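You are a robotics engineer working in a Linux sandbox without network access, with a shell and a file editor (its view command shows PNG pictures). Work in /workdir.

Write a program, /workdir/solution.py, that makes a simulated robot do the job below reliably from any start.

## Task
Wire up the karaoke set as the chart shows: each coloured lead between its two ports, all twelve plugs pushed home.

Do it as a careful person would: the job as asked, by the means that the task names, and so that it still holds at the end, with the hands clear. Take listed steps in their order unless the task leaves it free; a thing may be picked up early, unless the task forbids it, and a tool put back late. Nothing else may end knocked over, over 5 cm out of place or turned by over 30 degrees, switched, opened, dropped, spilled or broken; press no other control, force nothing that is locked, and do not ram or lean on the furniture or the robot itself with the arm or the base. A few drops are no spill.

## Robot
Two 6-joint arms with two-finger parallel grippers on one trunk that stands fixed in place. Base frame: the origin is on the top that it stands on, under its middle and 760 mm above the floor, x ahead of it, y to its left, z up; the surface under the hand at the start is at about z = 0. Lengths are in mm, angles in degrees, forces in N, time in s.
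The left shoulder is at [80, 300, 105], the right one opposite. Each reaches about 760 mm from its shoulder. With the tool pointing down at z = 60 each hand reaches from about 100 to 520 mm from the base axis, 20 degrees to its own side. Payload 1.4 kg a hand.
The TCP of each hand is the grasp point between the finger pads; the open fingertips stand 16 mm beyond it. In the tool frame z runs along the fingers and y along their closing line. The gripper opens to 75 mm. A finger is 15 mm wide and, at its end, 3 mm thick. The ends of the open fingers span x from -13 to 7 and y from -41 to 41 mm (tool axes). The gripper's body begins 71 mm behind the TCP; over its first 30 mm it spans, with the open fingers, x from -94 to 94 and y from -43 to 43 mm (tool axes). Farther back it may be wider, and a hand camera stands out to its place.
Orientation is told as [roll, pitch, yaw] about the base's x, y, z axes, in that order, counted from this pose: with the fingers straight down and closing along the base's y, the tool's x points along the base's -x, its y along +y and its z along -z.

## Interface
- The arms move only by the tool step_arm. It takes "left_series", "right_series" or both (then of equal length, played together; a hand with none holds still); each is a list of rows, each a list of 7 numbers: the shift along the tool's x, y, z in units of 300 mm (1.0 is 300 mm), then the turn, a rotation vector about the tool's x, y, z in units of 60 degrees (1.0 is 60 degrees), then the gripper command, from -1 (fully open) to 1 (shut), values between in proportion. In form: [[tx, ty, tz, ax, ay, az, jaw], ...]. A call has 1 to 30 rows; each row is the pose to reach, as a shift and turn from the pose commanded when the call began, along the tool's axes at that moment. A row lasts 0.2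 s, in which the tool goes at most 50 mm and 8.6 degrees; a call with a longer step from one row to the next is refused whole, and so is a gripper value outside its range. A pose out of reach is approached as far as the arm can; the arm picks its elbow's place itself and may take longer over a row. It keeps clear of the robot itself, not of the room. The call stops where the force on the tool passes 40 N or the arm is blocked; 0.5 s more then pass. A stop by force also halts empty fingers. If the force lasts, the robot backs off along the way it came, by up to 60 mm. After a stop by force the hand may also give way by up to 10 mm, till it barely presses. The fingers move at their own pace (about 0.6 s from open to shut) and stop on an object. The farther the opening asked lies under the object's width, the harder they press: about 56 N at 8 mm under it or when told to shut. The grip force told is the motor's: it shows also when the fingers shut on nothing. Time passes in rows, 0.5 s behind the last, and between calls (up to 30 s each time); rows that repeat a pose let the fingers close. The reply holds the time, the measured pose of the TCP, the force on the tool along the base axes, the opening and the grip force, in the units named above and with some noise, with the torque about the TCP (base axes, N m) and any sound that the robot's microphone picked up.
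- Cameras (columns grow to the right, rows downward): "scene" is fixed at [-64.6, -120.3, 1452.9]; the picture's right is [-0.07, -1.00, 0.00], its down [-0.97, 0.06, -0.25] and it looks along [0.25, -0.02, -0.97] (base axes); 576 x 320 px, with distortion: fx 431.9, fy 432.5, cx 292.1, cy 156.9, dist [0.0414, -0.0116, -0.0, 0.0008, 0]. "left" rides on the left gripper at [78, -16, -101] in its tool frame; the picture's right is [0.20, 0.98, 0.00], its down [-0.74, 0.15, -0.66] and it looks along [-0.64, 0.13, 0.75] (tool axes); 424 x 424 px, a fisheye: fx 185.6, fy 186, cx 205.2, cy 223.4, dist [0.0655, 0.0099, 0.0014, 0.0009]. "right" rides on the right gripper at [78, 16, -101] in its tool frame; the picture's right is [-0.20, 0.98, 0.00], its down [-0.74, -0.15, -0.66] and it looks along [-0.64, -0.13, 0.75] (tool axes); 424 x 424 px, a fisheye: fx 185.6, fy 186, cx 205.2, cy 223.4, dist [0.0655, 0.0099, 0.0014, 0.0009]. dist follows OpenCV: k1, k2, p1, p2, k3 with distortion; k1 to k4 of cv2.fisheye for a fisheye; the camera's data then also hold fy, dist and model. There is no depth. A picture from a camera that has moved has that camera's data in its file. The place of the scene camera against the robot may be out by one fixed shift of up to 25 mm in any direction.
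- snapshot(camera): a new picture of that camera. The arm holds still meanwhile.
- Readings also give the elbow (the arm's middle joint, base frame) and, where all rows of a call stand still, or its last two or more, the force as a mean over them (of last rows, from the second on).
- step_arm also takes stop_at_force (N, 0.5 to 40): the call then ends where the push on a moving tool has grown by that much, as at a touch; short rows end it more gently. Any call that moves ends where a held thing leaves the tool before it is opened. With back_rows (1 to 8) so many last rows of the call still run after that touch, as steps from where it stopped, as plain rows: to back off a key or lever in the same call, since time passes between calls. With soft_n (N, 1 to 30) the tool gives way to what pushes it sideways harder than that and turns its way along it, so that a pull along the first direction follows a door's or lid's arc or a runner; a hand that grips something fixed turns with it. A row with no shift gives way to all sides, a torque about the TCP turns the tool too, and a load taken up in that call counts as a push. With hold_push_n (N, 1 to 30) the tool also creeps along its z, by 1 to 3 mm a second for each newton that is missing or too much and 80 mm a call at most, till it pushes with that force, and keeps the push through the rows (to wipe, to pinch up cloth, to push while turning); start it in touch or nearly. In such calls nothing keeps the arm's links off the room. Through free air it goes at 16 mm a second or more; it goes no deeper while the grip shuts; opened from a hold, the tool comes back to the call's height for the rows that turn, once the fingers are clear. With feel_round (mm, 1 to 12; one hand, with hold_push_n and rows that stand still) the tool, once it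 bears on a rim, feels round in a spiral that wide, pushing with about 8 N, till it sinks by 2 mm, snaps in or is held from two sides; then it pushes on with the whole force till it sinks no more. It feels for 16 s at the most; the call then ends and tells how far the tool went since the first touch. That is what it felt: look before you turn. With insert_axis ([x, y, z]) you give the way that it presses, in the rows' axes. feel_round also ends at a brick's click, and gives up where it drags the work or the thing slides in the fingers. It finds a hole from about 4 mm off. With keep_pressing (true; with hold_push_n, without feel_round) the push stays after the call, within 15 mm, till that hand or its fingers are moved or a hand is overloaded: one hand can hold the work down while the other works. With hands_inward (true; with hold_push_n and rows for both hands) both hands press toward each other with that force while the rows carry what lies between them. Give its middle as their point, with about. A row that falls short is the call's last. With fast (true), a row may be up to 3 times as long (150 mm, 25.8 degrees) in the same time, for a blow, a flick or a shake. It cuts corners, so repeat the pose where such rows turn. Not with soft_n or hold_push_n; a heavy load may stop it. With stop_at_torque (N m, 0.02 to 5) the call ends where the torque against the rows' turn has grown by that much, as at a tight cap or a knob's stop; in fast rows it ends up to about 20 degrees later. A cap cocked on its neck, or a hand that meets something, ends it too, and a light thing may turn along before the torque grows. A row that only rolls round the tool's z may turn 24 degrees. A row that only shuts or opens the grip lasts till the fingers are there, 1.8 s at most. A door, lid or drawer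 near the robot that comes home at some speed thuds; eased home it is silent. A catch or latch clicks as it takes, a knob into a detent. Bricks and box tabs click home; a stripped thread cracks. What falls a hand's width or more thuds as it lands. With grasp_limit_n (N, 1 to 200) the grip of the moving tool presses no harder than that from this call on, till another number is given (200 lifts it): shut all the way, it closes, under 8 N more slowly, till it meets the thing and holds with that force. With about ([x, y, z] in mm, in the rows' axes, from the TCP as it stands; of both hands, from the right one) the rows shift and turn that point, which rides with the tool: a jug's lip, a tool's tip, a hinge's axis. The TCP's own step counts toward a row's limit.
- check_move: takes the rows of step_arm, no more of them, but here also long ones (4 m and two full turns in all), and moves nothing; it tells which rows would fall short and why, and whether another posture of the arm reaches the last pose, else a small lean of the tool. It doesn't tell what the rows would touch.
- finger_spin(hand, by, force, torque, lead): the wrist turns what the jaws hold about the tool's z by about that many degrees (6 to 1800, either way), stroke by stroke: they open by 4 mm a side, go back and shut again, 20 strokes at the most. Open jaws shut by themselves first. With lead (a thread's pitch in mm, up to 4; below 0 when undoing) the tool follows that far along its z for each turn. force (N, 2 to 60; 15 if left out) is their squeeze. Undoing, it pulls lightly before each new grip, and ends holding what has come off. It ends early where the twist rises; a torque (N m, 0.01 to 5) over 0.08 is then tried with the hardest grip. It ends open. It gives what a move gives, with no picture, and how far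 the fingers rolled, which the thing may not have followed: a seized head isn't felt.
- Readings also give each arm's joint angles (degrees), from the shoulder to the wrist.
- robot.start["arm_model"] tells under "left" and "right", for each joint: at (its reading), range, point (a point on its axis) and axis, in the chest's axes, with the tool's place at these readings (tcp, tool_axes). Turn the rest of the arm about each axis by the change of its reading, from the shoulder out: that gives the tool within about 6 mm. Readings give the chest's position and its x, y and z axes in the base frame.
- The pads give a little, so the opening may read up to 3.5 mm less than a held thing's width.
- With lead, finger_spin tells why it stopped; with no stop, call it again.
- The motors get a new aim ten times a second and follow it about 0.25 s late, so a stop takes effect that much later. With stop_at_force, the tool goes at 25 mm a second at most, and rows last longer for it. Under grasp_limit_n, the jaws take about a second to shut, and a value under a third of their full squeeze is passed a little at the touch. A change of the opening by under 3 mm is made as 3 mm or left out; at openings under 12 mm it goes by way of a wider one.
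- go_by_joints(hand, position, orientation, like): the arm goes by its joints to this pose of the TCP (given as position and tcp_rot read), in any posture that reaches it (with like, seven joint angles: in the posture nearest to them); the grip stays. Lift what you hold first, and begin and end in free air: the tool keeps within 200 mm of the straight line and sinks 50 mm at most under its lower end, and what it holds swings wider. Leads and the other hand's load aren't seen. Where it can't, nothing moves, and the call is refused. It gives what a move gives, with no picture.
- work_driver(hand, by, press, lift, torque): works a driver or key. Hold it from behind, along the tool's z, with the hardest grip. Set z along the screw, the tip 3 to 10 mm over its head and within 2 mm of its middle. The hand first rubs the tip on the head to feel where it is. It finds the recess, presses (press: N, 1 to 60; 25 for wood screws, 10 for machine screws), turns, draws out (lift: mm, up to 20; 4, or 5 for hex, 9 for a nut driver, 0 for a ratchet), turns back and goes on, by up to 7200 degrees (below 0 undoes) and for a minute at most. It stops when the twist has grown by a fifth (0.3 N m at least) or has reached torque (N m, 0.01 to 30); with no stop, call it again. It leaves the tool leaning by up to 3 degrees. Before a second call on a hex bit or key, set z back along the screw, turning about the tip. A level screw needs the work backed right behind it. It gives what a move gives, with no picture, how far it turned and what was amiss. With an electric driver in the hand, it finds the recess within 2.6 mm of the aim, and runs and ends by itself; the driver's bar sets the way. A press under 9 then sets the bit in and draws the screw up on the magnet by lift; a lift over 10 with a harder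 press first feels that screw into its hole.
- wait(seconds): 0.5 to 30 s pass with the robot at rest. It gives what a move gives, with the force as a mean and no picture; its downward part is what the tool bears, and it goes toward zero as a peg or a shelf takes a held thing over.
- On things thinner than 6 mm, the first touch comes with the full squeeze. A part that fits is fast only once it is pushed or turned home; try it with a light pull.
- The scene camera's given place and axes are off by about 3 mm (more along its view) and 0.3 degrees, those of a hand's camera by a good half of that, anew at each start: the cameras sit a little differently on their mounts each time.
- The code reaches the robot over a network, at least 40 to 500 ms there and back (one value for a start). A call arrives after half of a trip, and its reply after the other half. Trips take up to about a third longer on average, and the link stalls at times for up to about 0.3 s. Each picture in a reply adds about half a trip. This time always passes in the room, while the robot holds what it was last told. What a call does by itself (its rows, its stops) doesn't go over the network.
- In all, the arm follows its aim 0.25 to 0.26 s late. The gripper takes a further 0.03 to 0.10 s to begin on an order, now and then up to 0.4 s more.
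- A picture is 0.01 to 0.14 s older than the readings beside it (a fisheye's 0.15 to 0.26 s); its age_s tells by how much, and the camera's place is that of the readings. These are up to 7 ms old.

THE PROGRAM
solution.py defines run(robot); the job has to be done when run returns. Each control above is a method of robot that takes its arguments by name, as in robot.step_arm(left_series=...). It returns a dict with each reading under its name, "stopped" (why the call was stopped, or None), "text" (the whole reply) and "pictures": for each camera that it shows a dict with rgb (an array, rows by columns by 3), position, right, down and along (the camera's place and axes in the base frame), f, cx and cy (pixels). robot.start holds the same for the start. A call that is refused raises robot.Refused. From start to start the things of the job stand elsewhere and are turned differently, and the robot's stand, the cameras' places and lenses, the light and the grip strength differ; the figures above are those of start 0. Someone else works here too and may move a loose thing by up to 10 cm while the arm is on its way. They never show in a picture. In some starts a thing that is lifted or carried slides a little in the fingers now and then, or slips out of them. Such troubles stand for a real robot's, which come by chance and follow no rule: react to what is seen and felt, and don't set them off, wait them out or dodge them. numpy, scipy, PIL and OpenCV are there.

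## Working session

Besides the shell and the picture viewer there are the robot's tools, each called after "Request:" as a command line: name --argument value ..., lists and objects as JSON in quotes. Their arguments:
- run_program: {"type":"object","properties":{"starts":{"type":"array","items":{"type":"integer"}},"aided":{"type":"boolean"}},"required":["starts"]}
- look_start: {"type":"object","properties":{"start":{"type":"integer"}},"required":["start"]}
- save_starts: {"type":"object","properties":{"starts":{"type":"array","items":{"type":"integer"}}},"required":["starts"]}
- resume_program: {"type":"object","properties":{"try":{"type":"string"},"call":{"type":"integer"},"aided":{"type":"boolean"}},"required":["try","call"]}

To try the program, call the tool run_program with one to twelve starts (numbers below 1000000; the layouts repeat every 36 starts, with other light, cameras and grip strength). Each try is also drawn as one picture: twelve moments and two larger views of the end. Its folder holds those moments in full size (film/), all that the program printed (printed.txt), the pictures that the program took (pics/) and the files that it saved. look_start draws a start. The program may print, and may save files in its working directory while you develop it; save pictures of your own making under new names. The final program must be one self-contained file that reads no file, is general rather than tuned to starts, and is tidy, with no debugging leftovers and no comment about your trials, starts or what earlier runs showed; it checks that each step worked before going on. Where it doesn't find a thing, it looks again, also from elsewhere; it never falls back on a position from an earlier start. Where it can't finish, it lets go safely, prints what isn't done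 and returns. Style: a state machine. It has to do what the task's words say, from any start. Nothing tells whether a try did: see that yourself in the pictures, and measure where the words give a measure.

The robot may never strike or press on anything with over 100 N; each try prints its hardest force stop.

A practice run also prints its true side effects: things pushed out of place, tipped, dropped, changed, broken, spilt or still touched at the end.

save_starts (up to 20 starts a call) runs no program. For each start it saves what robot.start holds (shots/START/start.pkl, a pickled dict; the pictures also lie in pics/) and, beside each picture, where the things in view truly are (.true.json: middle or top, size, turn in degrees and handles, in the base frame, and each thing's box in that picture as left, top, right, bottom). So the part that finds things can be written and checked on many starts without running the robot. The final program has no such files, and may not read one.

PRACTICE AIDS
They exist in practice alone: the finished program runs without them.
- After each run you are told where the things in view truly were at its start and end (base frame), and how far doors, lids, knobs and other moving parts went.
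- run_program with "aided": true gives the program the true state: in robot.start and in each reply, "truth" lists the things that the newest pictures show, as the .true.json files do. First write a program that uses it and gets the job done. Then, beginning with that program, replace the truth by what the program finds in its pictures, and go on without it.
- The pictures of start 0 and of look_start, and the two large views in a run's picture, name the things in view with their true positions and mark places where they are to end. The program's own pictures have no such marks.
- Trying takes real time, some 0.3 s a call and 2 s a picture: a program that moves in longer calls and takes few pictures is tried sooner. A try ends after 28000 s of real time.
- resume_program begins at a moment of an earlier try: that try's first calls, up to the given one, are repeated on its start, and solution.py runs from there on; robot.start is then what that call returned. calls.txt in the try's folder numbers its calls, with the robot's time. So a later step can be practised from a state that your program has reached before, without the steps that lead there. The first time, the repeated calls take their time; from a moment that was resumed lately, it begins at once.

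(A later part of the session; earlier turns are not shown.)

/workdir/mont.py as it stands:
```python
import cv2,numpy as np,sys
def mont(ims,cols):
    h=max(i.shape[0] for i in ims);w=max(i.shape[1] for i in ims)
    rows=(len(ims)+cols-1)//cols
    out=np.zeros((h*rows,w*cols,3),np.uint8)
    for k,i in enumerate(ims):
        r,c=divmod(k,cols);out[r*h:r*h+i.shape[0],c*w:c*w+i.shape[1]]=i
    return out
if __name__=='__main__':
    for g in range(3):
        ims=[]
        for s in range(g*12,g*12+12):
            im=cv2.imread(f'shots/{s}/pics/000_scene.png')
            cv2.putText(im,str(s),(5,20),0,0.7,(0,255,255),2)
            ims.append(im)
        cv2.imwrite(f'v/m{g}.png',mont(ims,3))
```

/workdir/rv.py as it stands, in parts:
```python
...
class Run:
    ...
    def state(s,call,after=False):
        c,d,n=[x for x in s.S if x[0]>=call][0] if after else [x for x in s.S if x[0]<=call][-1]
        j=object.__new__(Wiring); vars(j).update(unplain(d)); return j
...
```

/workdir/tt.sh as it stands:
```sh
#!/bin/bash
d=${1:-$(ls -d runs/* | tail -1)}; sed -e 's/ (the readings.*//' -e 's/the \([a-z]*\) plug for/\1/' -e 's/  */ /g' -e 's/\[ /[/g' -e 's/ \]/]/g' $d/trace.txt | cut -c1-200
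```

View /workdir/v/a.png

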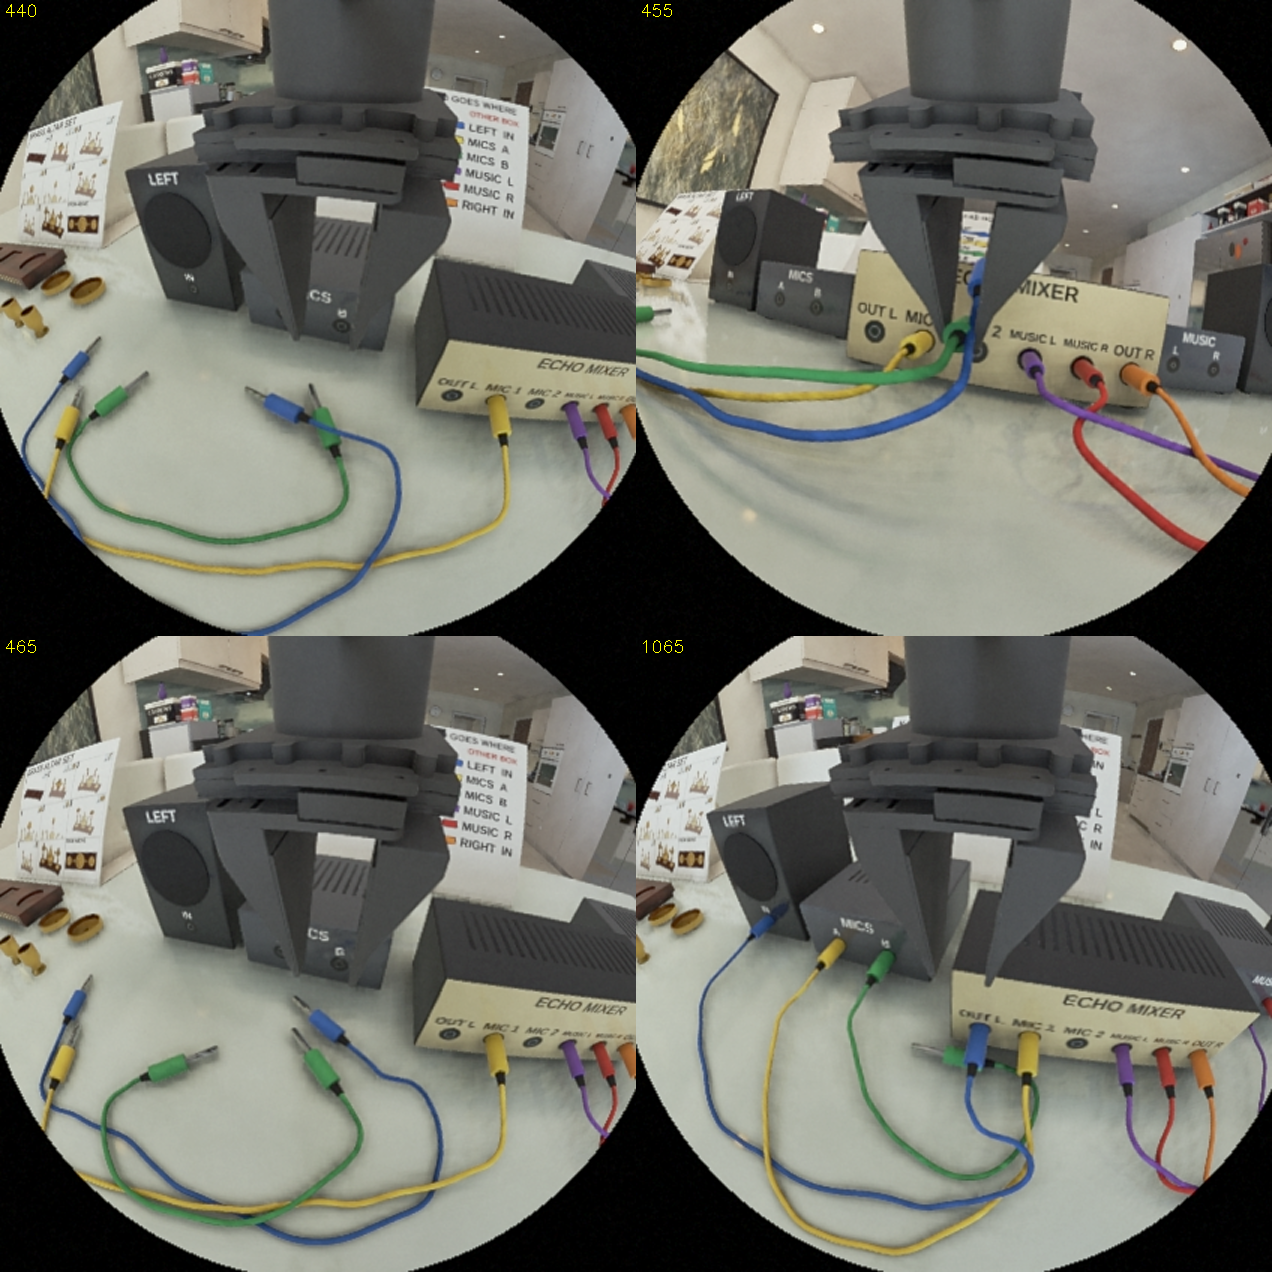

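View /workdir/v/b.png

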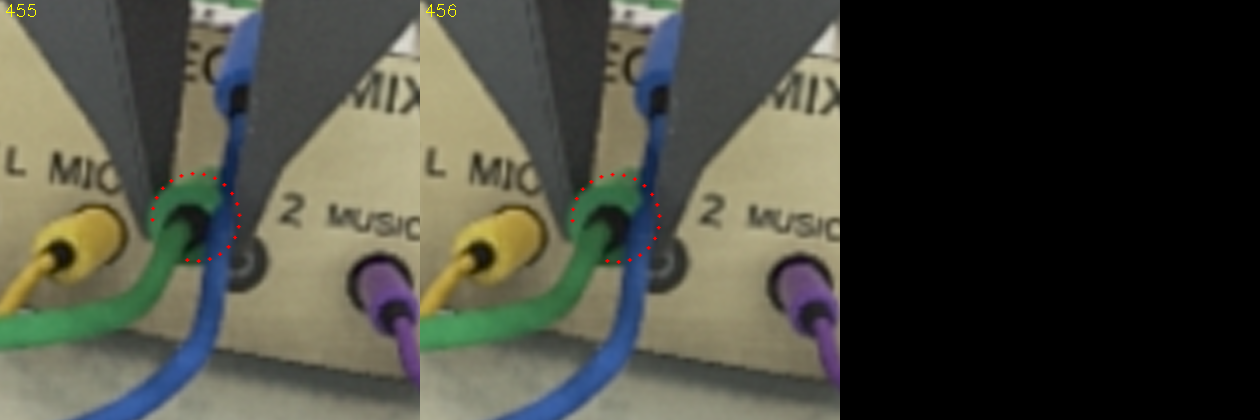

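```bash
cd /workdir && ./tt.sh runs/045_start102 | sed -n '/^ *418 /,/^ *51[0-9] /p' | cut -c1-200 | grep -v " T6\| P2\| P3" | head -90; cat t38.py; python t38.py 045_start102 MICS 429 431 436 440
```

```text
 418 PICK green MICS B left tilt 46 0 15 8.0 [267.5 168.2 6.7 -2. 38.8] spot None
 425 hold [17.1 0. -7.1 -1.9 0.] 13.3 f [-1. 1. 3.]
 426 CARRY green MICS B left
 429 note MICS True [352.4 71.8 30. -1.5] [348.8 70.6 32.2 -0.6 -0.7 -3.7]
 432 gap 11.9 side -3.3 up -23.7 box [346.8 69.3 30.8 -3.8] held [-0.5 -7.6 -1.9 -0.] f [0. 1. 1.]
 432 ENTER green MICS B left
 434 gap 8.0 side -1.5 up 0.2 box [345.8 69.6 29.8 -3.9] held [-0.5 -7.6 -2.3 -0.] f [-1. -1. -0.]
 436 gap 4.6 side -0.6 up 0.3 box [345.5 69.5 29.8 -4.1] held [-0.4 -7.7 -2. -0.] f [-1. -1. -1.]
 438 gap -2.5 side 0.6 up 0.3 box [345.6 69.4 30.2 -4.2] held [-0.2 -7.5 -2. 0.] f [-0. -1. 0.]
 440 gap -9.8 side 0.6 up -6.1 box [345.7 69.4 30.3 -4.2] held [-0.2 -7.6 -1.8 0.] f [-0. -1. 1.]
 441 PUSH green MICS B left
 443 seen 11.2 miss 3.1 [346.5 72. -3.9] True
 445 seen 10.0 miss 3.4 [347.8 72.3 -3.7] True
 447 seen 9.5 miss 3.5 [348. 72.3 -3.7] True
 447 BACK_OFF green MICS B left
 448 T0.0 > 15.5 side 3.5 up 0.1 f [-0. 2. -1.]
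 449 seen -12.6 miss 1.2 [345. 68.7 -3.9] True
 450 seen -12.1 miss 0.9 [344.6 68.4 -4.2] True
 450 gap 12.1 side -0.2 up -0.8 box [344.6 68.4 30.3 -4.2] held [-0.5 -7.8 -1.7 -0.] f [-0. 2. -1.]
 450 ENTER green MICS B left
 452 gap 9.0 side 0.4 up 0.6 box [345.1 69.3 30. -4.] held [-0.1 -7.7 -1.6 0.] f [0. 1. -1.]
 454 gap 4.1 side -0.2 up -0.6 box [344.7 68.5 30.4 -4.1] held [-0.6 -7.8 -1.6 0.] f [1. 0. -1.]
 456 gap -1.0 side 1.1 up -0.4 box [345.3 69.2 30.3 -4.] held [-0.9 -7.2 -1.6 0.] f [0. 0. -1.]
 458 gap -9.3 side 0.3 up -7.0 box [344.8 69.1 30. -4.1] held [-0.6 -7.5 -1.5 0.] f [-0. 1. -0.]
 459 PUSH green MICS B left
 461 seen 10.2 miss 4.0 [347.5 72.3 -3.6] True
 463 seen 10.2 miss 3.8 [347.7 72. -3.6] True
 465 seen 10.0 miss 3.7 [347.8 72.1 -3.4] True
 465 BACK_OFF green MICS B left
 466 T0.0 > 13.4 side 3.2 up -2.0 f [0. 1. -1.]
 467 seen -11.1 miss 2.9 [345.5 68.9 -3.5] True
 468 seen -10.3 miss 2.9 [344.7 68.7 -3.7] True
 468 gap 10.3 side -0.5 up -3.4 box [344.7 68.7 30.5 -3.7] held [-0.5 -7.5 -0.7 0.] f [0. 1. -1.]
 468 ENTER green MICS B left
 470 gap 8.1 side 0.4 up -0.8 box [345. 69.2 30.5 -3.8] held [-0.4 -7.6 -0.3 0.] f [-0. 0. -1.]
 472 gap 5.1 side 0.1 up -2.2 box [344.6 68.6 30.5 -3.9] held [-0.8 -7.5 -0.1 0.] f [1. -0. -1.]
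 474 gap -2.0 side 0.9 up -2.3 box [346. 69.7 30.7 -4.2] held [-0.2 -7.6 0.3 0.] f [-0. -2. -0.]
 476 gap -9.5 side -0.9 up -9.4 box [345.7 68.9 30.3 -4.2] held [-0.4 -7.1 -0.1 0.] f [0. 2. -1.]
 477 PUSH green MICS B left
 479 seen 11.1 miss 3.8 [347.1 71.7 -4.2] True
 481 seen 10.3 miss 3.7 [347.9 72.5 -3.8] True
 483 seen 9.1 miss 3.6 [349.2 72.7 -3.6] True
 483 BACK_OFF green MICS B left
 484 T0.0 > 14.6 side 2.3 up -3.4 f [0. 3. 0.]
 485 seen -11.2 miss 5.1 [345.6 68.5 -3.6] True
 486 seen -10.6 miss 5.1 [345. 68.5 -3.6] True
 486 gap 10.6 side -1.7 up -4.6 box [345. 68.5 30.5 -3.6] held [-0.7 -7.4 0.2 0.] f [0. 3. 0.]
 486 ENTER green MICS B left
 488 gap 8.2 side -0.1 up 1.2 box [345. 69.7 30.4 -3.6] held [-0.2 -7.5 0.6 0.] f [-0. 1. -0.]
 490 gap 6.3 side -0.9 up 2.3 box [345.6 69.4 30.6 -3.5] held [-1. -7.2 0.7 0.] f [-0. 1. 0.]
 492 gap -3.2 side 0.2 up 0.3 box [345.5 68.8 30.1 -3.7] held [-0.4 -7.5 0.6 0.] f [0. 0. -0.]
 494 gap -10.1 side 0.7 up -3.8 box [345.8 69. 30.7 -4.] held [-0.2 -7.2 0.8 0.] f [0. -0. 0.]
 495 PUSH green MICS B left
 497 seen 9.8 miss 3.7 [348.3 72. -3.6] True
 499 seen 9.7 miss 3.9 [348.5 72.2 -3.7] True
 501 seen 10.2 miss 4.2 [348.1 72.1 -3.8] True
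 501 BACK_OFF green MICS B left
 501 TROUBLE green MICS B did not find its hole
 501 RECOVER green MICS B left
 502 T0.0 > 14.8 side 5.0 up 0.9 f [0. 4. -0.]
 503 seen -12.0 miss 1.3 [345.2 68.5 -4.] True
 503 LAY_DOWN green MICS B left
 509 LOCATE blue LEFT IN left
 606 PICK blue LEFT IN left tilt -15 0 15 0 [221.3 302.7 6.8 -0.6 -14.6] spot [310. 338.7]
 614 hold [7.7 -0.2 -6.6 57.9 0.] 13.9 f [1. -1. 5.]
 615 LAY_DOWN blue LEFT IN left
 621 LOCATE blue LEFT IN left
 625 PICK blue LEFT IN left tilt 46 0 15 8.0 [311.4 338.2 6.8 -0.9 -8.1] spot None
 632 hold [14.4 -0.2 -7.9 -2.4 0.] 13.6 f [-2. 1. 2.]
 633 CARRY blue LEFT IN left
 639 gap 14.4 side 4.5 up -23.1 box [437.4 233.1 28.4 -1.8] held [-1.1 -7. -2.1 -0.] f [-2. 1. -1.]
 639 ENTER blue LEFT IN left
 641 gap 9.2 side 0.9 up 0.8 box [437.7 234.2 28.4 -2.2] held [-0.6 -6.5 -1.8 -0.] f [-2. -0. -1.]
 643 gap 5.5 side 0.5 up 1.2 box [437.8 233.6 28.6 -2.8] held [-1.2 -7. -1.7 0.] f [-1. 1. 0.]
 645 gap -2.4 side -0.1 up 0.1 box [438.3 234.5 28.8 -3.5] held [-0.6 -6.7 -1.8 0.] f [-1. -0. -1.]
 647 gap -4.2 side 0.5 up -0.4 box [438.7 234.6 29.5 -4.] held [-0.8 -6.9 -1.5 0.] f [-1. 0. -1.]
 648 PUSH blue LEFT IN left
 650 seen 13.8 miss 1.9 [438. 234.7 -4.] True
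 652 seen 18.9 miss 0.9 [437.5 236. -4.4] True
 654 seen 20.9 miss 0.3 [437.2 237.4 -4.8] True
 656 seen 23.0 miss 0.6 [437.1 237.8 -5.1] True
 658 seen 25.6 miss 0.7 [436.8 238.1 -5.4] True
 660 seen 28.4 miss 0.3 [436.6 238.7 -5.7] True
 661 ! None snap []
 665 VERIFY blue LEFT IN left
 669 note LEFT True [436.6 238.7 30.2 -5.7] [436.1 237.9 29.3 -0.4 -0.4 -4.3]
 669 measure IN True 0.0 seen 0.1 sharp 0.14 True [436.1 237.9 -4.3]
 671 LOCATE red MUSIC R right
 681 PICK red MUSIC R right tilt 20 0 15 0 [228.3 -572.7 5.6 -0.6 -17.7] spot [310. -548.7]
 688 hold [9.4 -1.5 -9.4 23.8 0.] 10.8 f [0. -1. 3.]
from rv import *
import sys,sol
R=Run(sys.argv[1]); name=sys.argv[2]; ims=[]; calls=list(map(int,sys.argv[3:]))
j=R.state(calls[0]); b=j.boxes[name]; P=b.panel; S=4
last={}
om=Box._marks
def marks(s,view,blind,radius):
    o=om(s,view,blind,radius); last['m']=o; return o
Box._marks=marks
for i,c in enumerate(calls):
    v=R.view(c,j); im=canvas(v,S)
    def dr(b,col): poly(im,v.project(b.place([(-P.half_width,P.foot),(0,P.foot),(P.half_width,P.foot),(P.half_width,40),(P.half_width,P.top),(-P.half_width,P.top),(-P.half_width,40)])),S,col,closed=True); dots(im,v.project(b.place([(0,0)])),S,col)
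    dr(b,(0,0,255))
    ok=j.note_box(b,v) if i==0 else j.track_box(v)
    dr(b,(0,255,0))
    for pl,ray,w in last['m'][0]: dots(im,v.project([v.eye+100*ray]),S,(0,255,255))
    print(v.call,ok,b.pose,np.sqrt(np.diag(b.covariance)),'share %.2f'%b.share,'score %.1f'%last['m'][1],[tuple(np.round(m[0]).astype(int).tolist()) for m in last['m'][0]])
    ims.append(crop(im,v,b.pose[:3],S,300))
cv2.imwrite('v/a.png',mont(ims,2))
429 True [348.8  70.6  32.2  -0.6  -0.7  -3.7] [0.6 0.2 0.3 0.3 0.7 0.4] share 0.75 score 4.4 [(-30, 0), (-30, 0), (30, 0), (30, 0), (-10, 32), (-10, 32), (9, 32), (9, 32), (-30, 17), (-30, 17), (-74, -12), (-74, 10), (74, 10), (-74, 32), (74, 32)]
429 True [348.8  70.6  32.2  -0.6  -0.8  -3.7] [0.5 0.2 0.2 0.3 0.6 0.3] share 0.75 score 4.4 [(-30, 0), (-30, 0), (30, 0), (30, 0), (-10, 32), (-10, 32), (9, 32), (9, 32), (-30, 17), (-30, 17), (-74, -12), (-74, 10), (74, 10), (-74, 32), (74, 32)]
436 True [345.5  69.4  29.8  -0.5   1.3  -4.1] [0.5 0.2 0.2 0.2 0.9 0.5] share 0.50 score 2.8 [(-30, 0), (-30, 0), (-30, 17), (-30, 17), (30, 17), (30, 17), (-62, -24), (-62, 44), (-42, -24), (-21, -24), (62, -24), (-74, -12), (74, -12), (-74, 10), (74, 10), (-74, 32), (74, 32)]
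440 True [345.8  69.3  30.3  -0.5   1.7  -4.2] [0.6 0.2 0.2 0.2 0.8 0.4] share 0.67 score 2.7 [(-30, 0), (-30, 0), (-30, 17), (-30, 17), (30, 17), (30, 17), (-62, -24), (-62, 44), (-42, -24), (42, -24), (62, -24), (-74, 10), (-74, 32), (74, 32)]
```

```bash
cd /workdir && cat src/30_faces.py
```

```text
# ---------------------------------------------------------------- the boxes

# Capitals as pen strokes, 69 high: the width of each and its lines as x, y, x, y, ...
GLYPHS = {
    " ": (28, []),
    "1": (56, [[11, 52, 30, 65, 30, 5], [12, 5, 47, 5]]),
    "2": (56, [[10, 54, 18, 64, 37, 64, 44, 55, 42, 43, 10, 12, 10, 5, 46, 5]]),
    "A": (72, [[9, 0, 33, 69, 39, 69, 63, 0], [20, 23, 52, 23]]),
    "B": (72, [[46, 36, 61, 28, 61, 13, 48, 6, 14, 6, 14, 63, 46, 63, 57, 57, 57, 44, 46, 36, 14, 36]]),
    "C": (72, [[60, 52, 51, 62, 30, 64, 15, 54, 11, 35, 15, 15, 30, 5, 51, 6, 62, 18]]),
    "E": (67, [[58, 6, 14, 6, 14, 63, 56, 63], [14, 35, 53, 35]]),
    "F": (61, [[14, 0, 14, 63, 52, 63], [14, 32, 51, 32]]),
    "G": (78, [[62, 53, 53, 63, 30, 64, 15, 54, 11, 35, 15, 15, 30, 5, 52, 5, 66, 13, 66, 31, 45, 31]]),
    "H": (72, [[14, 0, 14, 69], [58, 0, 58, 69], [14, 35, 58, 35]]),
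    "I": (28, [[14, 0, 14, 69]]),
    "L": (61, [[14, 69, 14, 6, 53, 6]]),
    "M": (83, [[13, 0, 13, 69, 19, 69, 42, 2, 64, 69, 70, 69, 70, 0]]),
    "N": (72, [[13, 0, 13, 69, 17, 69, 55, 0, 59, 0, 59, 69]]),
    "O": (78, [[48, 64, 30, 64, 15, 54, 11, 35, 15, 15, 30, 5, 48, 5, 63, 15, 67, 35, 63, 54, 48, 64]]),
    "R": (72, [[14, 0, 14, 63, 48, 63, 60, 56, 60, 40, 48, 32, 14, 32], [42, 32, 62, 0]]),
    "S": (67, [[54, 54, 46, 64, 22, 64, 13, 55, 15, 43, 52, 28, 56, 16, 46, 5, 20, 5, 10, 16]]),
    "T": (61, [[7, 63, 54, 63], [30, 63, 30, 0]]),
    "U": (72, [[13, 69, 13, 20, 22, 6, 48, 6, 58, 20, 58, 69]]),
    "X": (67, [[9, 0, 57, 69], [58, 0, 10, 69]]),
}
PORT_HEIGHT = 30.0
ART_SCALE = 2
ART_MARGIN = 20


def lettering(text):
    """The text in white on black, capitals 69 pixels high, the first row at the foot."""
    image = np.zeros((70, sum(GLYPHS[letter][0] for letter in text)), np.uint8)
    left = 0
    for letter in text:
        width, strokes = GLYPHS[letter]
        cv2.polylines(image, [np.int32(stroke).reshape(-1, 2) + [left, 0] for stroke in strokes], False, 255, 13)
        left += width
    return np.float32(image) / 255


class Panel:
    """What the front of a box looks like, in mm: a to the right and b up from the middle of its row of ports."""

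    def __init__(self, half_width, foot, top, depth, ports, words, tones, cone=None):
        self.half_width, self.foot, self.top, self.depth = half_width, foot, top, depth
        self.ports, self.tones = {label: a for label, (a, _) in ports.items()}, tones
        self.pitch = np.diff(list(self.ports.values()))[:1]  # the step from port to port, if there are several
        self.corner = np.array([-round(half_width), round(foot)]) - ART_MARGIN
        size = (np.array([round(half_width), round(top)]) + ART_MARGIN - self.corner) * ART_SCALE + 1
        self.grid = np.dstack(np.meshgrid(*map(np.arange, size))) / ART_SCALE + self.corner
        self.art = np.ones(size[::-1], np.float32)
        self.patches, self.edges = [], []
        for a, bore in ports.values():
            self._paint_disc((a, 0), 9, tones["socket"])
            self._paint_disc((a, 0), bore + 1.4, tones["ring"])
            self._paint_disc((a, 0), bore, tones["socket"] * 0.7)
            self.patches.append(((a, 0), (11, 11)))
        self.title = [self._paint_word(*word) for word in words][0]
        for a in np.linspace(12 - half_width, half_width - 12, round(half_width / 10)):
            self.edges += [((a, foot), (0, -1)), ((a, top), (0, 1))]
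        for b in np.linspace(foot + 12, top - 12, round((top - foot) / 20)):
            self.edges += [((-half_width, b), (-1, 0)), ((half_width, b), (1, 0))]
        if cone:
            b, radius = cone
            self._paint_disc((0, b), radius, tones["cone"])
            for angle in np.radians(np.arange(0, 360, 30)):
                self.patches.append(((radius * math.cos(angle), b + radius * math.sin(angle)), (7, 7)))

    def _paint_disc(self, centre, radius, tone):
        inside = (radius - np.linalg.norm(self.grid - centre, axis=2)) * ART_SCALE + 0.5
        self.art += np.float32(np.clip(inside, 0, 1) * (tone - self.art))

    def _paint_word(self, text, a, b, height):
        image, scale = np.pad(lettering(text), 20), 69 / height
        place = (self.grid - (a, b)) * scale + (np.array(image.shape[::-1]) - 1) / 2
        ink = cv2.remap(cv2.GaussianBlur(image, (0, 0), 0.2 * scale), np.float32(place), None, cv2.INTER_LINEAR)
        self.art += ink * (self.tones["ink"] - self.art)
        width = (image.shape[1] - 40) / scale
        count = math.ceil(width / 24)
        for piece in range(count):
            self.patches.append(((a + width * ((piece + 0.5) / count - 0.5), b), (width / count / 2 + 2, height / 2 + 2)))
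        return self.window((a, b), (max(width / 2 + 3, 24), height / 2 + 2))

    def window(self, centre, half):
        """The slice of the art round a place."""
        low, high = (np.round((np.array(centre) + side * np.array(half) - self.corner) * ART_SCALE).astype(int)
                     for side in (-1, 1))
        return np.s_[low[1]:high[1] + 1, low[0]:high[0] + 1]


LARGE_BORE, SMALL_BORE = 3.3, 1.8
LIGHT_PANEL = {"ink": 0.2, "socket": 0.15, "ring": 0.55}
GREY_PANEL = {"ink": 2.7, "socket": 0.45, "ring": 1.15}
DARK_PANEL = {"ink": 3.5, "socket": 0.7, "ring": 1.6, "cone": 0.6}


def source_panel(title, labels, bore):
    words = [(title, -0.25, 32.2, 10.55), (labels[0], -30.25, 17, 9), (labels[1], 29.75, 17, 9)]
    return Panel(74.3, -24.5, 44.4, 130, {labels[0]: (-30, bore), labels[1]: (30, bore)}, words, GREY_PANEL)


def speaker_panel(title):
    words = [(title, -0.25, 131.7, 10.6), ("IN", -0.25, 17, 8.8)]
    return Panel(54.2, -24.6, 144.6, 120, {"IN": (0, LARGE_BORE)}, words, DARK_PANEL, cone=(75, 44.5))


def mixer_panel():
    ports = {"OUT L": (-100, LARGE_BORE), "MIC 1": (-60, LARGE_BORE), "MIC 2": (-20, LARGE_BORE),
             "MUSIC L": (20, SMALL_BORE), "MUSIC R": (60, SMALL_BORE), "OUT R": (100, LARGE_BORE)}
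    heights = {"OUT": 8.0, "MIC": 8.55, "MUSIC": 5.8}
    words = [(label, a - 0.25, 16.8, heights[label.split()[0]]) for label, (a, _) in ports.items()]
    return Panel(123.5, -23.5, 63.5, 110, ports, [("ECHO MIXER", -0.25, 51.7, 10.5)] + words, LIGHT_PANEL)


PANELS = {"MIXER": mixer_panel(), "LEFT": speaker_panel("LEFT"), "RIGHT": speaker_panel("RIGHT"),
          "MICS": source_panel("MICS", "AB", LARGE_BORE), "MUSIC": source_panel("MUSIC", "LR", SMALL_BORE)}


class Box:
    """A box. The pose is the middle of its row of ports and three angles: roll, pitch and the yaw of the way in."""

    def __init__(self, name, place, yaw, spread=(15, 15, 2, 1.5, 1.5, 5)):
        self.name, self.panel = name, PANELS[name]
        self.pose = np.array([*place[:2], PORT_HEIGHT, 0, 0, yaw], float)
        self.covariance = np.diag(spread) ** 2.0
        self.seen_from = None
        self.share = 0.0  # how much of the print in plain view was found in the last picture

    @staticmethod
    def frame(pose):
        """The front's origin and its axes to the right, up and inward."""
        inward, left, up = Rotation.from_euler("xyz", pose[3:], degrees=True).as_matrix().T
        return pose[:3], -left, up, inward

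    @property
    def yaw(self):
        return self.pose[5]

    @property
    def inward(self):
        return self.frame(self.pose)[3]

    def place(self, ab):
        origin, right, up, _ = self.frame(self.pose)
        ab = np.asarray(ab, float)
        return origin + ab[..., :1] * right + ab[..., 1:] * up

    def port(self, label):
        return self.place([self.panel.ports[label], 0])

    def corners(self):
        panel = self.panel
        front = self.place(list(product((-panel.half_width, panel.half_width), (panel.foot, panel.top))))
        return np.vstack([front, front + panel.depth * self.inward])

    def track(self, view, reach, others=()):
        """Corrects the pose by a new picture, looking up to reach mm off. Tells whether the front was seen."""
        trial = copy.copy(self)
        moved = 0 if self.seen_from is None else np.linalg.norm(view.eye - self.seen_from)
        covariance = self.covariance + np.diag([0.7 + 0.04 * moved] * 3 + [0.3 + 0.012 * moved] * 3) ** 2
        stiffness = np.linalg.cholesky(np.linalg.inv(covariance)).T
        blind = view.hidden | cv2.dilate(np.uint8(view.colour > 0), disc(2))
        for other in others:
            corners = other.corners()
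            depth = (corners - self.pose[:3]) @ self.inward
            if depth.min() < -5:
                view.cover(blind, corners - np.maximum(depth, 0)[:, None] * self.inward)
        for radius in [r for r in (16, 8) if r < 2 * reach] + [4, 2.5]:
            marks, score, share = trial._marks(view, blind, radius)
            if len(marks) < 4 or (score < 0.6 and (radius > 4 or self.seen_from is None)):
                return False
            places, rays, weights = map(np.array, zip(*marks))

            def misfit(pose):
                origin, right, up, inward = self.frame(pose)
                hits = view.eye - origin + rays * ((origin - view.eye) @ inward / (rays @ inward))[:, None]
                return np.sum((hits @ np.array([right, up]).T - places) * weights, axis=1)

            trial.pose, trial.covariance, rest = robust_fit(misfit, lambda pose: stiffness @ (pose - self.pose), trial.pose)
        if np.mean(np.abs(rest) < 3) < 0.6:
            return False
        self.pose, self.covariance, self.seen_from, self.share = trial.pose, trial.covariance, view.eye, share
        return True

    def is_in_plain_view(self, view):
        sight = self.pose[:3] - view.eye
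        hidden = view.sample(view.hidden, view.project(self.place(self.panel.grid[::20, ::20])))
        return np.linalg.norm(sight) < 330 and unit(sight) @ self.inward > 0.6 and hidden.mean() < 0.3

    def title_likeness(self, view):
        """How well the title reads as this box's, from -1 to 1."""
        panel = self.panel
        places = panel.grid[panel.title]
        pixels = view.project(self.place(places))
        clear = view.sample(view.hidden, pixels) == 0
        if clear.mean() < 0.7:
            return 0.0
        art = cv2.GaussianBlur(panel.art, (0, 0), 0.7 * self._grain(view, places.mean(axis=(0, 1))) * ART_SCALE)[panel.title]
        image = view.sample(view.grey, pixels)
        parts = [part / (cv2.blur(part, (41, 81)) + 1e-3) for part in (art, image)]
        return np.corrcoef(*[(part - part.mean(axis=1, keepdims=True))[clear] for part in parts])[0, 1]

    def _marks(self, view, blind, radius):
        """Finds print and edges near where they are expected.

        Each mark is a place on the panel, the ray that shows it and the direction and weight in which it counts."""
        panel = self.panel
        pixels = view.project(self.place(panel.grid))
        image, clear = view.sample(view.grey, pixels), view.sample(blind, pixels) == 0
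        found, score, plain = [], 0.0, []
        for centre, half in panel.patches:
            grain = self._grain(view, centre)
            match = self._match_patch(image, clear, centre, half, radius, grain)
            if grain < 2.5 and clear[panel.window(centre, half)].mean() > 0.8:
                plain.append(bool(match) and np.linalg.norm(match[1]) < 1.5)
            if match:
                likeness, shift, directions = match
                found += [(centre, shift, direction) for direction in directions]
                score += likeness ** 2 * len(directions) / 2
        for centre, outward in panel.edges:
            if radius <= (4 if outward == (0, -1) else 8):
                shift = self._match_edge(view, image, clear, centre, np.array(outward), radius)
                if shift is not None:
                    found.append((centre, shift, 0.6 * np.array(outward)))
        return [(centre, unit(self.place(centre + shift) - view.eye),
                 direction / math.hypot(0.12, 0.15 * self._grain(view, centre)))
                for centre, shift, direction in found], score, sum(plain) / (len(plain) + 1)

    def _grain(self, view, place):
        """How many mm of the panel one pixel covers."""
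        sight = self.place(place) - view.eye
        return np.linalg.norm(sight) / view.focal[0] / math.sqrt(max(unit(sight) @ self.inward, 0.01))

    def _match_patch(self, image, clear, centre, half, radius, grain):
        panel = self.panel
        window, margin = panel.window(centre, half), round(radius * ART_SCALE)
        around = tuple(slice(part.start - margin, part.stop + margin) for part in window)
        if grain > 3.2 or clear[window].mean() < 0.25:
            return None
        art = cv2.GaussianBlur(panel.art[around], (0, 0), 0.7 * grain * ART_SCALE)
        middle = np.s_[margin:-margin, margin:-margin]
        if radius > 4:
            scores = cv2.matchTemplate(image[around], art[middle], cv2.TM_CCOEFF_NORMED)
        else:
            scores = cv2.matchTemplate(art, image[window], cv2.TM_CCOEFF_NORMED, mask=np.uint8(clear[window]))[::-1, ::-1]
        scores = np.where(np.abs(scores) <= 1, scores, 0)
        steps = np.arange(-margin, margin + 1) / margin
        row, column = np.unravel_index(np.argmax(scores - 0.05 * np.add.outer(steps ** 2, steps ** 2)), scores.shape)
        if not (0 < row < 2 * margin and 0 < column < 2 * margin) or scores[row, column] < 0.7:
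            return None
        near = scores[row - 1:row + 2, column - 1:column + 2]
        slope = np.array([near[1, 2] - near[1, 0], near[2, 1] - near[0, 1]]) / 2
        twist = (near[0, 0] + near[2, 2] - near[0, 2] - near[2, 0]) / 4
        bend = -np.array([[near[1, 0] + near[1, 2] - 2 * near[1, 1], twist], [twist, near[0, 1] + near[2, 1] - 2 * near[1, 1]]])
        sharpness, axes = np.linalg.eigh(bend)
        firm = [(value, axis) for value, axis in zip(sharpness, axes.T) if value > max(0.15 * sharpness[1], 1e-4)]
        fine = sum(axis * np.clip(slope @ axis / value, -1, 1) for value, axis in firm)
        trust = math.sqrt(clear[window].mean()) * min(1.0, 0.35 / math.sqrt(1.001 - near[1, 1] ** 2))
        return near[1, 1], (np.array([column, row]) - margin + fine) / ART_SCALE, [trust * axis for _, axis in firm]

    def _match_edge(self, view, image, clear, centre, outward, radius):
        _, right, up, inward = self.frame(self.pose)
        sight, grain = view.eye - self.place(centre), self._grain(view, centre)
        wall = self.panel.depth * (sight @ (outward[0] * right + outward[1] * up)) / (self.panel.depth - sight @ inward)
        window = self.panel.window(centre, np.where(outward == 0, 7, radius + 1.5))
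        if grain > 3.2 or not clear[window].all() or 0 < wall < radius + 3:
            return None
        profile = image[window].mean(axis=abs(outward[1]))[::outward.sum()]
        step = np.gradient(cv2.GaussianBlur(profile[None], (0, 0), 1.0)[0]) * ART_SCALE * grain
        step = -step if self.panel.tones["ink"] < 1 else np.abs(step)
        best = 2 + int(np.argmax(step[2:-2]))
        rivals = step[np.abs(np.arange(len(step)) - best) > 2.5 * grain * ART_SCALE]
        if best in (2, len(step) - 3) or step[best] < 5 or rivals.max(initial=0) > 0.6 * step[best]:
            return None
        return self.panel.grid[window].mean(axis=(0, 1)) - centre + outward * (
            best + peak_offset(*step[best - 1:best + 2]) - (len(step) - 1) / 2) / ART_SCALE


def fit_box(guess, view, others=()):
    """The box as a picture shows it near a guess, or None. A row of like ports also fits one port off, so that is tried too."""
    def merit(box):
        return box.share + box.title_likeness(view) - np.linalg.norm(box.pose[:2] - guess.pose[:2]) / 200

    fits = []
    for reach, aside in product((8, 16), (0, *guess.panel.pitch, *-guess.panel.pitch)):
        box = copy.copy(guess)
        box.pose = np.append(guess.place([aside, 0]), guess.pose[3:])
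        if box.track(view, reach, others):
            fits.append(box)
            if merit(box) > 1.2:
                break
    return max(fits, key=merit, default=None)


def fine_detail(image):
    """What is left of a picture of 2 mm a pixel without its grain and its shading."""
    return cv2.GaussianBlur(image, (0, 0), 1.3) - cv2.GaussianBlur(image, (0, 0), 4)


def find_boxes(view, names):
    """Searches a picture for the fronts of boxes that stand on the table and face the robot."""
    patterns, hits = {}, {name: [] for name in names}
    for name in names:
        panel = PANELS[name]
        half = np.array([panel.half_width, (panel.top - panel.foot) / 2]) - 5
        window = panel.window((0, (panel.top + panel.foot) / 2), half)
        thinned = np.s_[::2 * ART_SCALE, ::2 * ART_SCALE]
        patterns[name] = (fine_detail(cv2.blur(panel.art, (3, 3))[window][thinned]), panel.grid[window][0, 0])
    a, b = np.meshgrid(np.arange(-320, 321, 2.0), np.arange(-42, 165, 2.0))
    shade = np.log(view.grey.clip(0) + 25)
    blind = view.hidden | cv2.dilate(np.uint8(view.colour > 0), disc(1))
    for yaw, distance in product(range(-24, 25, 8), np.geomspace(150, 400, 26)):
        plane = Box(names[0], view.eye + distance * heading(yaw), yaw)
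        coarse = view.project(plane.place(np.dstack([a, b])[::4, ::4]))
        pixels = view.sample(np.float32(coarse), np.dstack([a - a[0, 0], b - b[0, 0]]) / 8)
        detail = fine_detail(view.sample(shade, pixels)) * (cv2.dilate(view.sample(blind, pixels), disc(4)) == 0)
        for name, (pattern, corner) in patterns.items():
            strip = detail[:len(pattern) + 22]
            power = cv2.matchTemplate(strip ** 2, np.ones_like(pattern), cv2.TM_CCORR) + 2e-4 * pattern.size
            scores = cv2.matchTemplate(strip, pattern, cv2.TM_CCORR) / np.sqrt(power * np.sum(pattern ** 2))
            row, column = np.unravel_index(scores.argmax(), scores.shape)
            hits[name].append((scores.max(), yaw, list(plane.place([a[row, column], b[row, column]] - corner)[:2])))
    found = []
    for name in names:
        tried = []
        for score, yaw, place in sorted(hits[name], reverse=True):
            if score < 0.3 or len(tried) == 3:
                break
            if all(math.dist(place, other) > 30 for other in tried):
                tried.append(place)
                box = fit_box(Box(name, place, yaw, spread=(30, 30, 10, 3, 3, 10)), view)
                if box and (box.title_likeness(view) > 0.75 or (name == "MIXER" and box.share > 0.8)):
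                    found.append(box)
                    break
    return [box for box in found if not any(
        np.linalg.norm(other.pose[:3] - box.pose[:3]) < 60 and other.title_likeness(view) > box.title_likeness(view)
        for other in found)]
```

View /workdir/v/a.png

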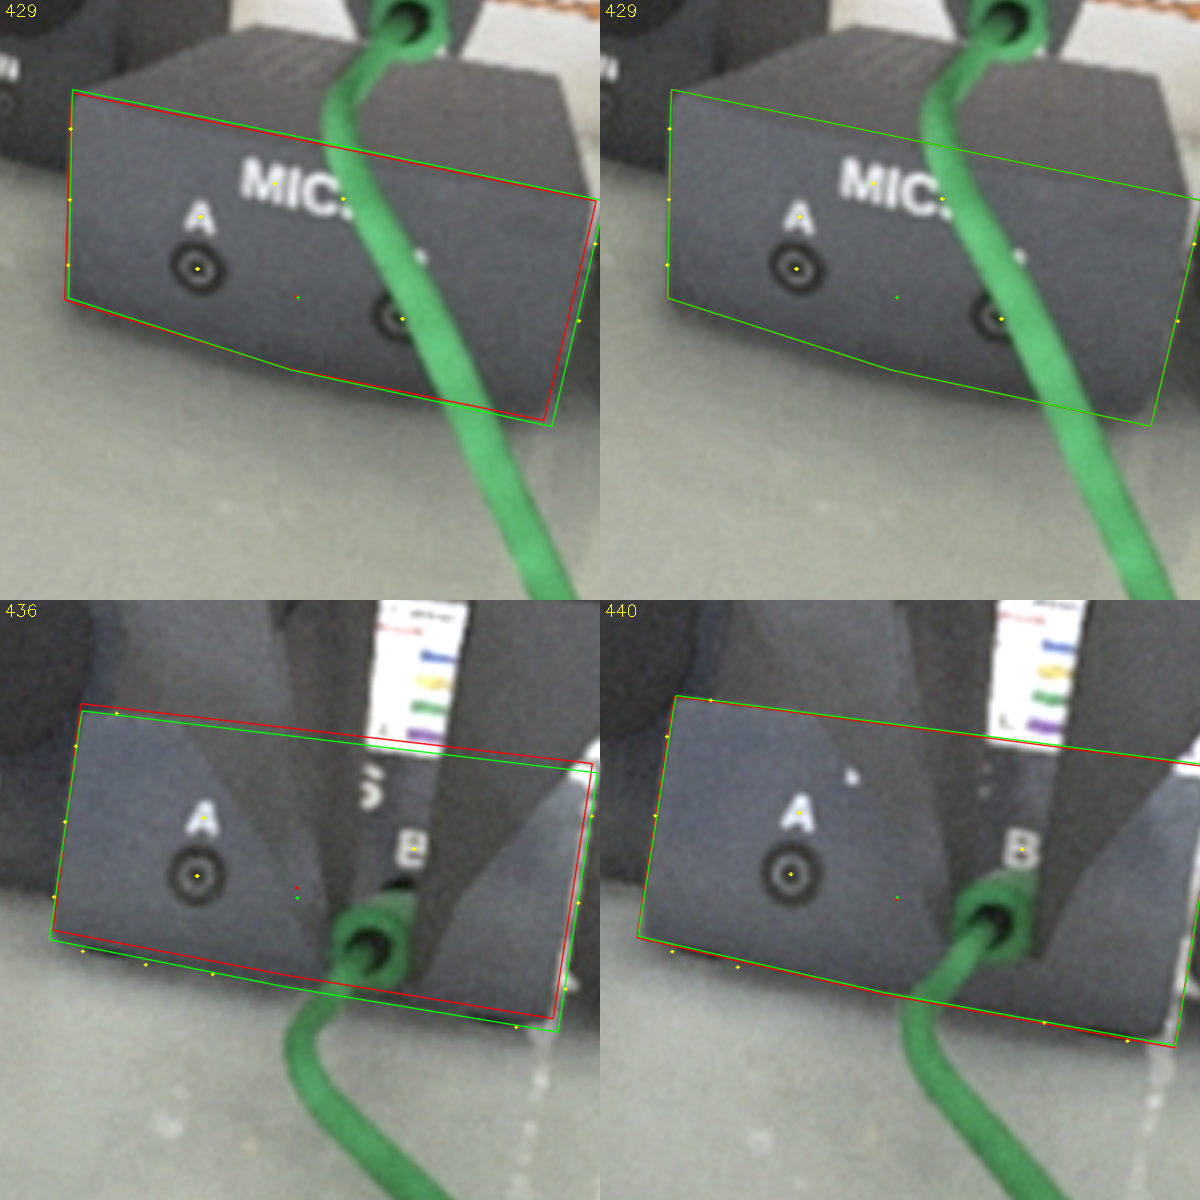

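```bash
cd /workdir && ./tt.sh runs/045_start102 | sed -n '/^ *879 /,/^ *97[0-9] /p' | cut -c1-200 | grep -v " T6\| P2\| P3" | head -70; python - <<'E'
from rv import *
R=Run('045_start102'); j=R.state(429)
for a in j.arms: print(a.side, a.as_read.rest-a.chain.rest)
E
```

```text
 879 PICK yellow MICS A left tilt 46 0 15 8.0 [293.9 168.5 7. -1.5 -17.9] spot None
 886 hold [14.5 -0.8 -6.7 -2.1 0.] 13.3 f [-2. 1. 3.]
 887 CARRY yellow MICS A left
 890 note MICS True [345.2 68.5 30.2 -4.] [344.5 74.8 32.3 0.6 1.3 1.1]
 893 gap 21.3 side -4.2 up -21.7 box [350.6 69.7 30.5 -1.] held [-0.7 -7.7 -1.8 -0.] f [1. 0. 2.]
 893 ENTER yellow MICS A left
 895 gap 8.9 side -0.1 up 1.4 box [350.5 69.7 30.7 -1.2] held [-0.8 -7.2 -1.7 -0.] f [0. 0. -1.]
 897 gap 5.2 side 0.2 up -0.0 box [350.6 69.7 30.3 -1.2] held [-1. -7.5 -1.8 -0.] f [-0. 2. -0.]
 899 gap -1.6 side 0.9 up 0.8 box [351. 69.9 30. -1.1] held [-0.6 -7.5 -1.7 -0.] f [-0. 1. -0.]
 901 gap -3.7 side -0.2 up -0.4 box [351. 70.6 30.5 -0.9] held [-0.7 -7.4 -1.6 -0.] f [-0. 1. -2.]
 902 PUSH yellow MICS A left
 904 seen 13.3 miss 1.5 [352.1 72.3 -0.4] True
 906 seen 19.9 miss 1.7 [352.3 71.9 -0.4] True
 908 seen 22.6 miss 1.0 [353.5 71.8 -0.2] True
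 910 seen 26.0 miss 0.8 [353.4 71.9 -0.2] True
 912 seen 28.1 miss 1.0 [354.5 70.9 -0.2] True
 913 ! None snap []
 917 VERIFY yellow MICS A left
 921 measure A True 0.0 seen -0.3 sharp 0.14 True [355.5 68.7 -0.1]
 921 LOCATE green MICS B left
 925 PICK green MICS B left tilt 46 0 15 8.0 [259. 73.2 6.5 -2. -15.7] spot None
 932 hold [15.9 -0.7 -8.2 -2.2 0.] 13.6 f [-1. 0. 1.]
 933 CARRY green MICS B left
 936 note MICS True [355.5 68.7 30.5 -0.1] [351. 67.2 30.6 0.7 1.6 -0.3]
 939 gap 14.6 side -3.2 up -23.1 box [349.8 65.7 30.2 -1.7] held [-0.7 -7.9 -2.2 -0.] f [0. 0. 1.]
 939 ENTER green MICS B left
 941 gap 8.5 side -3.8 up -0.4 box [349.3 66.5 30. -1.9] held [-0.5 -7.8 -2.1 -0.] f [-1. 2. -1.]
 943 gap 4.1 side -1.5 up -0.2 box [348.3 65.4 29.9 -2.1] held [-0.7 -8.2 -2.1 -0.] f [1. 0. 0.]
 945 gap -2.7 side -0.6 up -0.3 box [348.4 65.6 29.9 -2.3] held [-0.9 -7.9 -2.1 0.] f [-0. -0. -1.]
 947 gap -7.7 side -1.4 up -4.6 box [349.7 66.4 30.1 -2.4] held [-0.5 -7.7 -1.8 0.] f [-0. 1. 0.]
 948 PUSH green MICS B left
 950 seen 21.7 miss 1.6 [350.8 69.2 -2.2] True
 952 seen 27.4 miss 1.7 [351.3 70.1 -2.3] True
 954 seen 30.2 miss 1.3 [352.7 70.7 -1.9] True
 955 T5.0 > -33.9 side -1.2 up -0.2 f [-4. 4. -0.]
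 956 seen 33.3 miss 1.0 [353.2 70.9 -1.6] True
 957 ! None snap []
 957 T5.0 > -35.3 side -1.3 up -0.3 f [-4. 3. -1.]
 958 T5.0 > -35.2 side -1.4 up 0.0 f [-6. 3. -2.]
 961 VERIFY green MICS B left
 965 measure B True 0.0 seen -0.4 sharp 0.15 True [355.3 70.5 -1.8]
 965 measure A True 0.0 seen -0.8 sharp 0.14 True [355.3 70.5 -1.8]
 967 VERIFY blue MIXER OUT L right
 971 measure OUT L True 0.0 seen 0.5 sharp 0.26 True [356.9 -150.7 0.3]
left [ 0.3  0.8 -0.5  4.4  3.4  3.5]
right [ 0.2  0.7 -1.9  0.8  0.2 -1.2]
```

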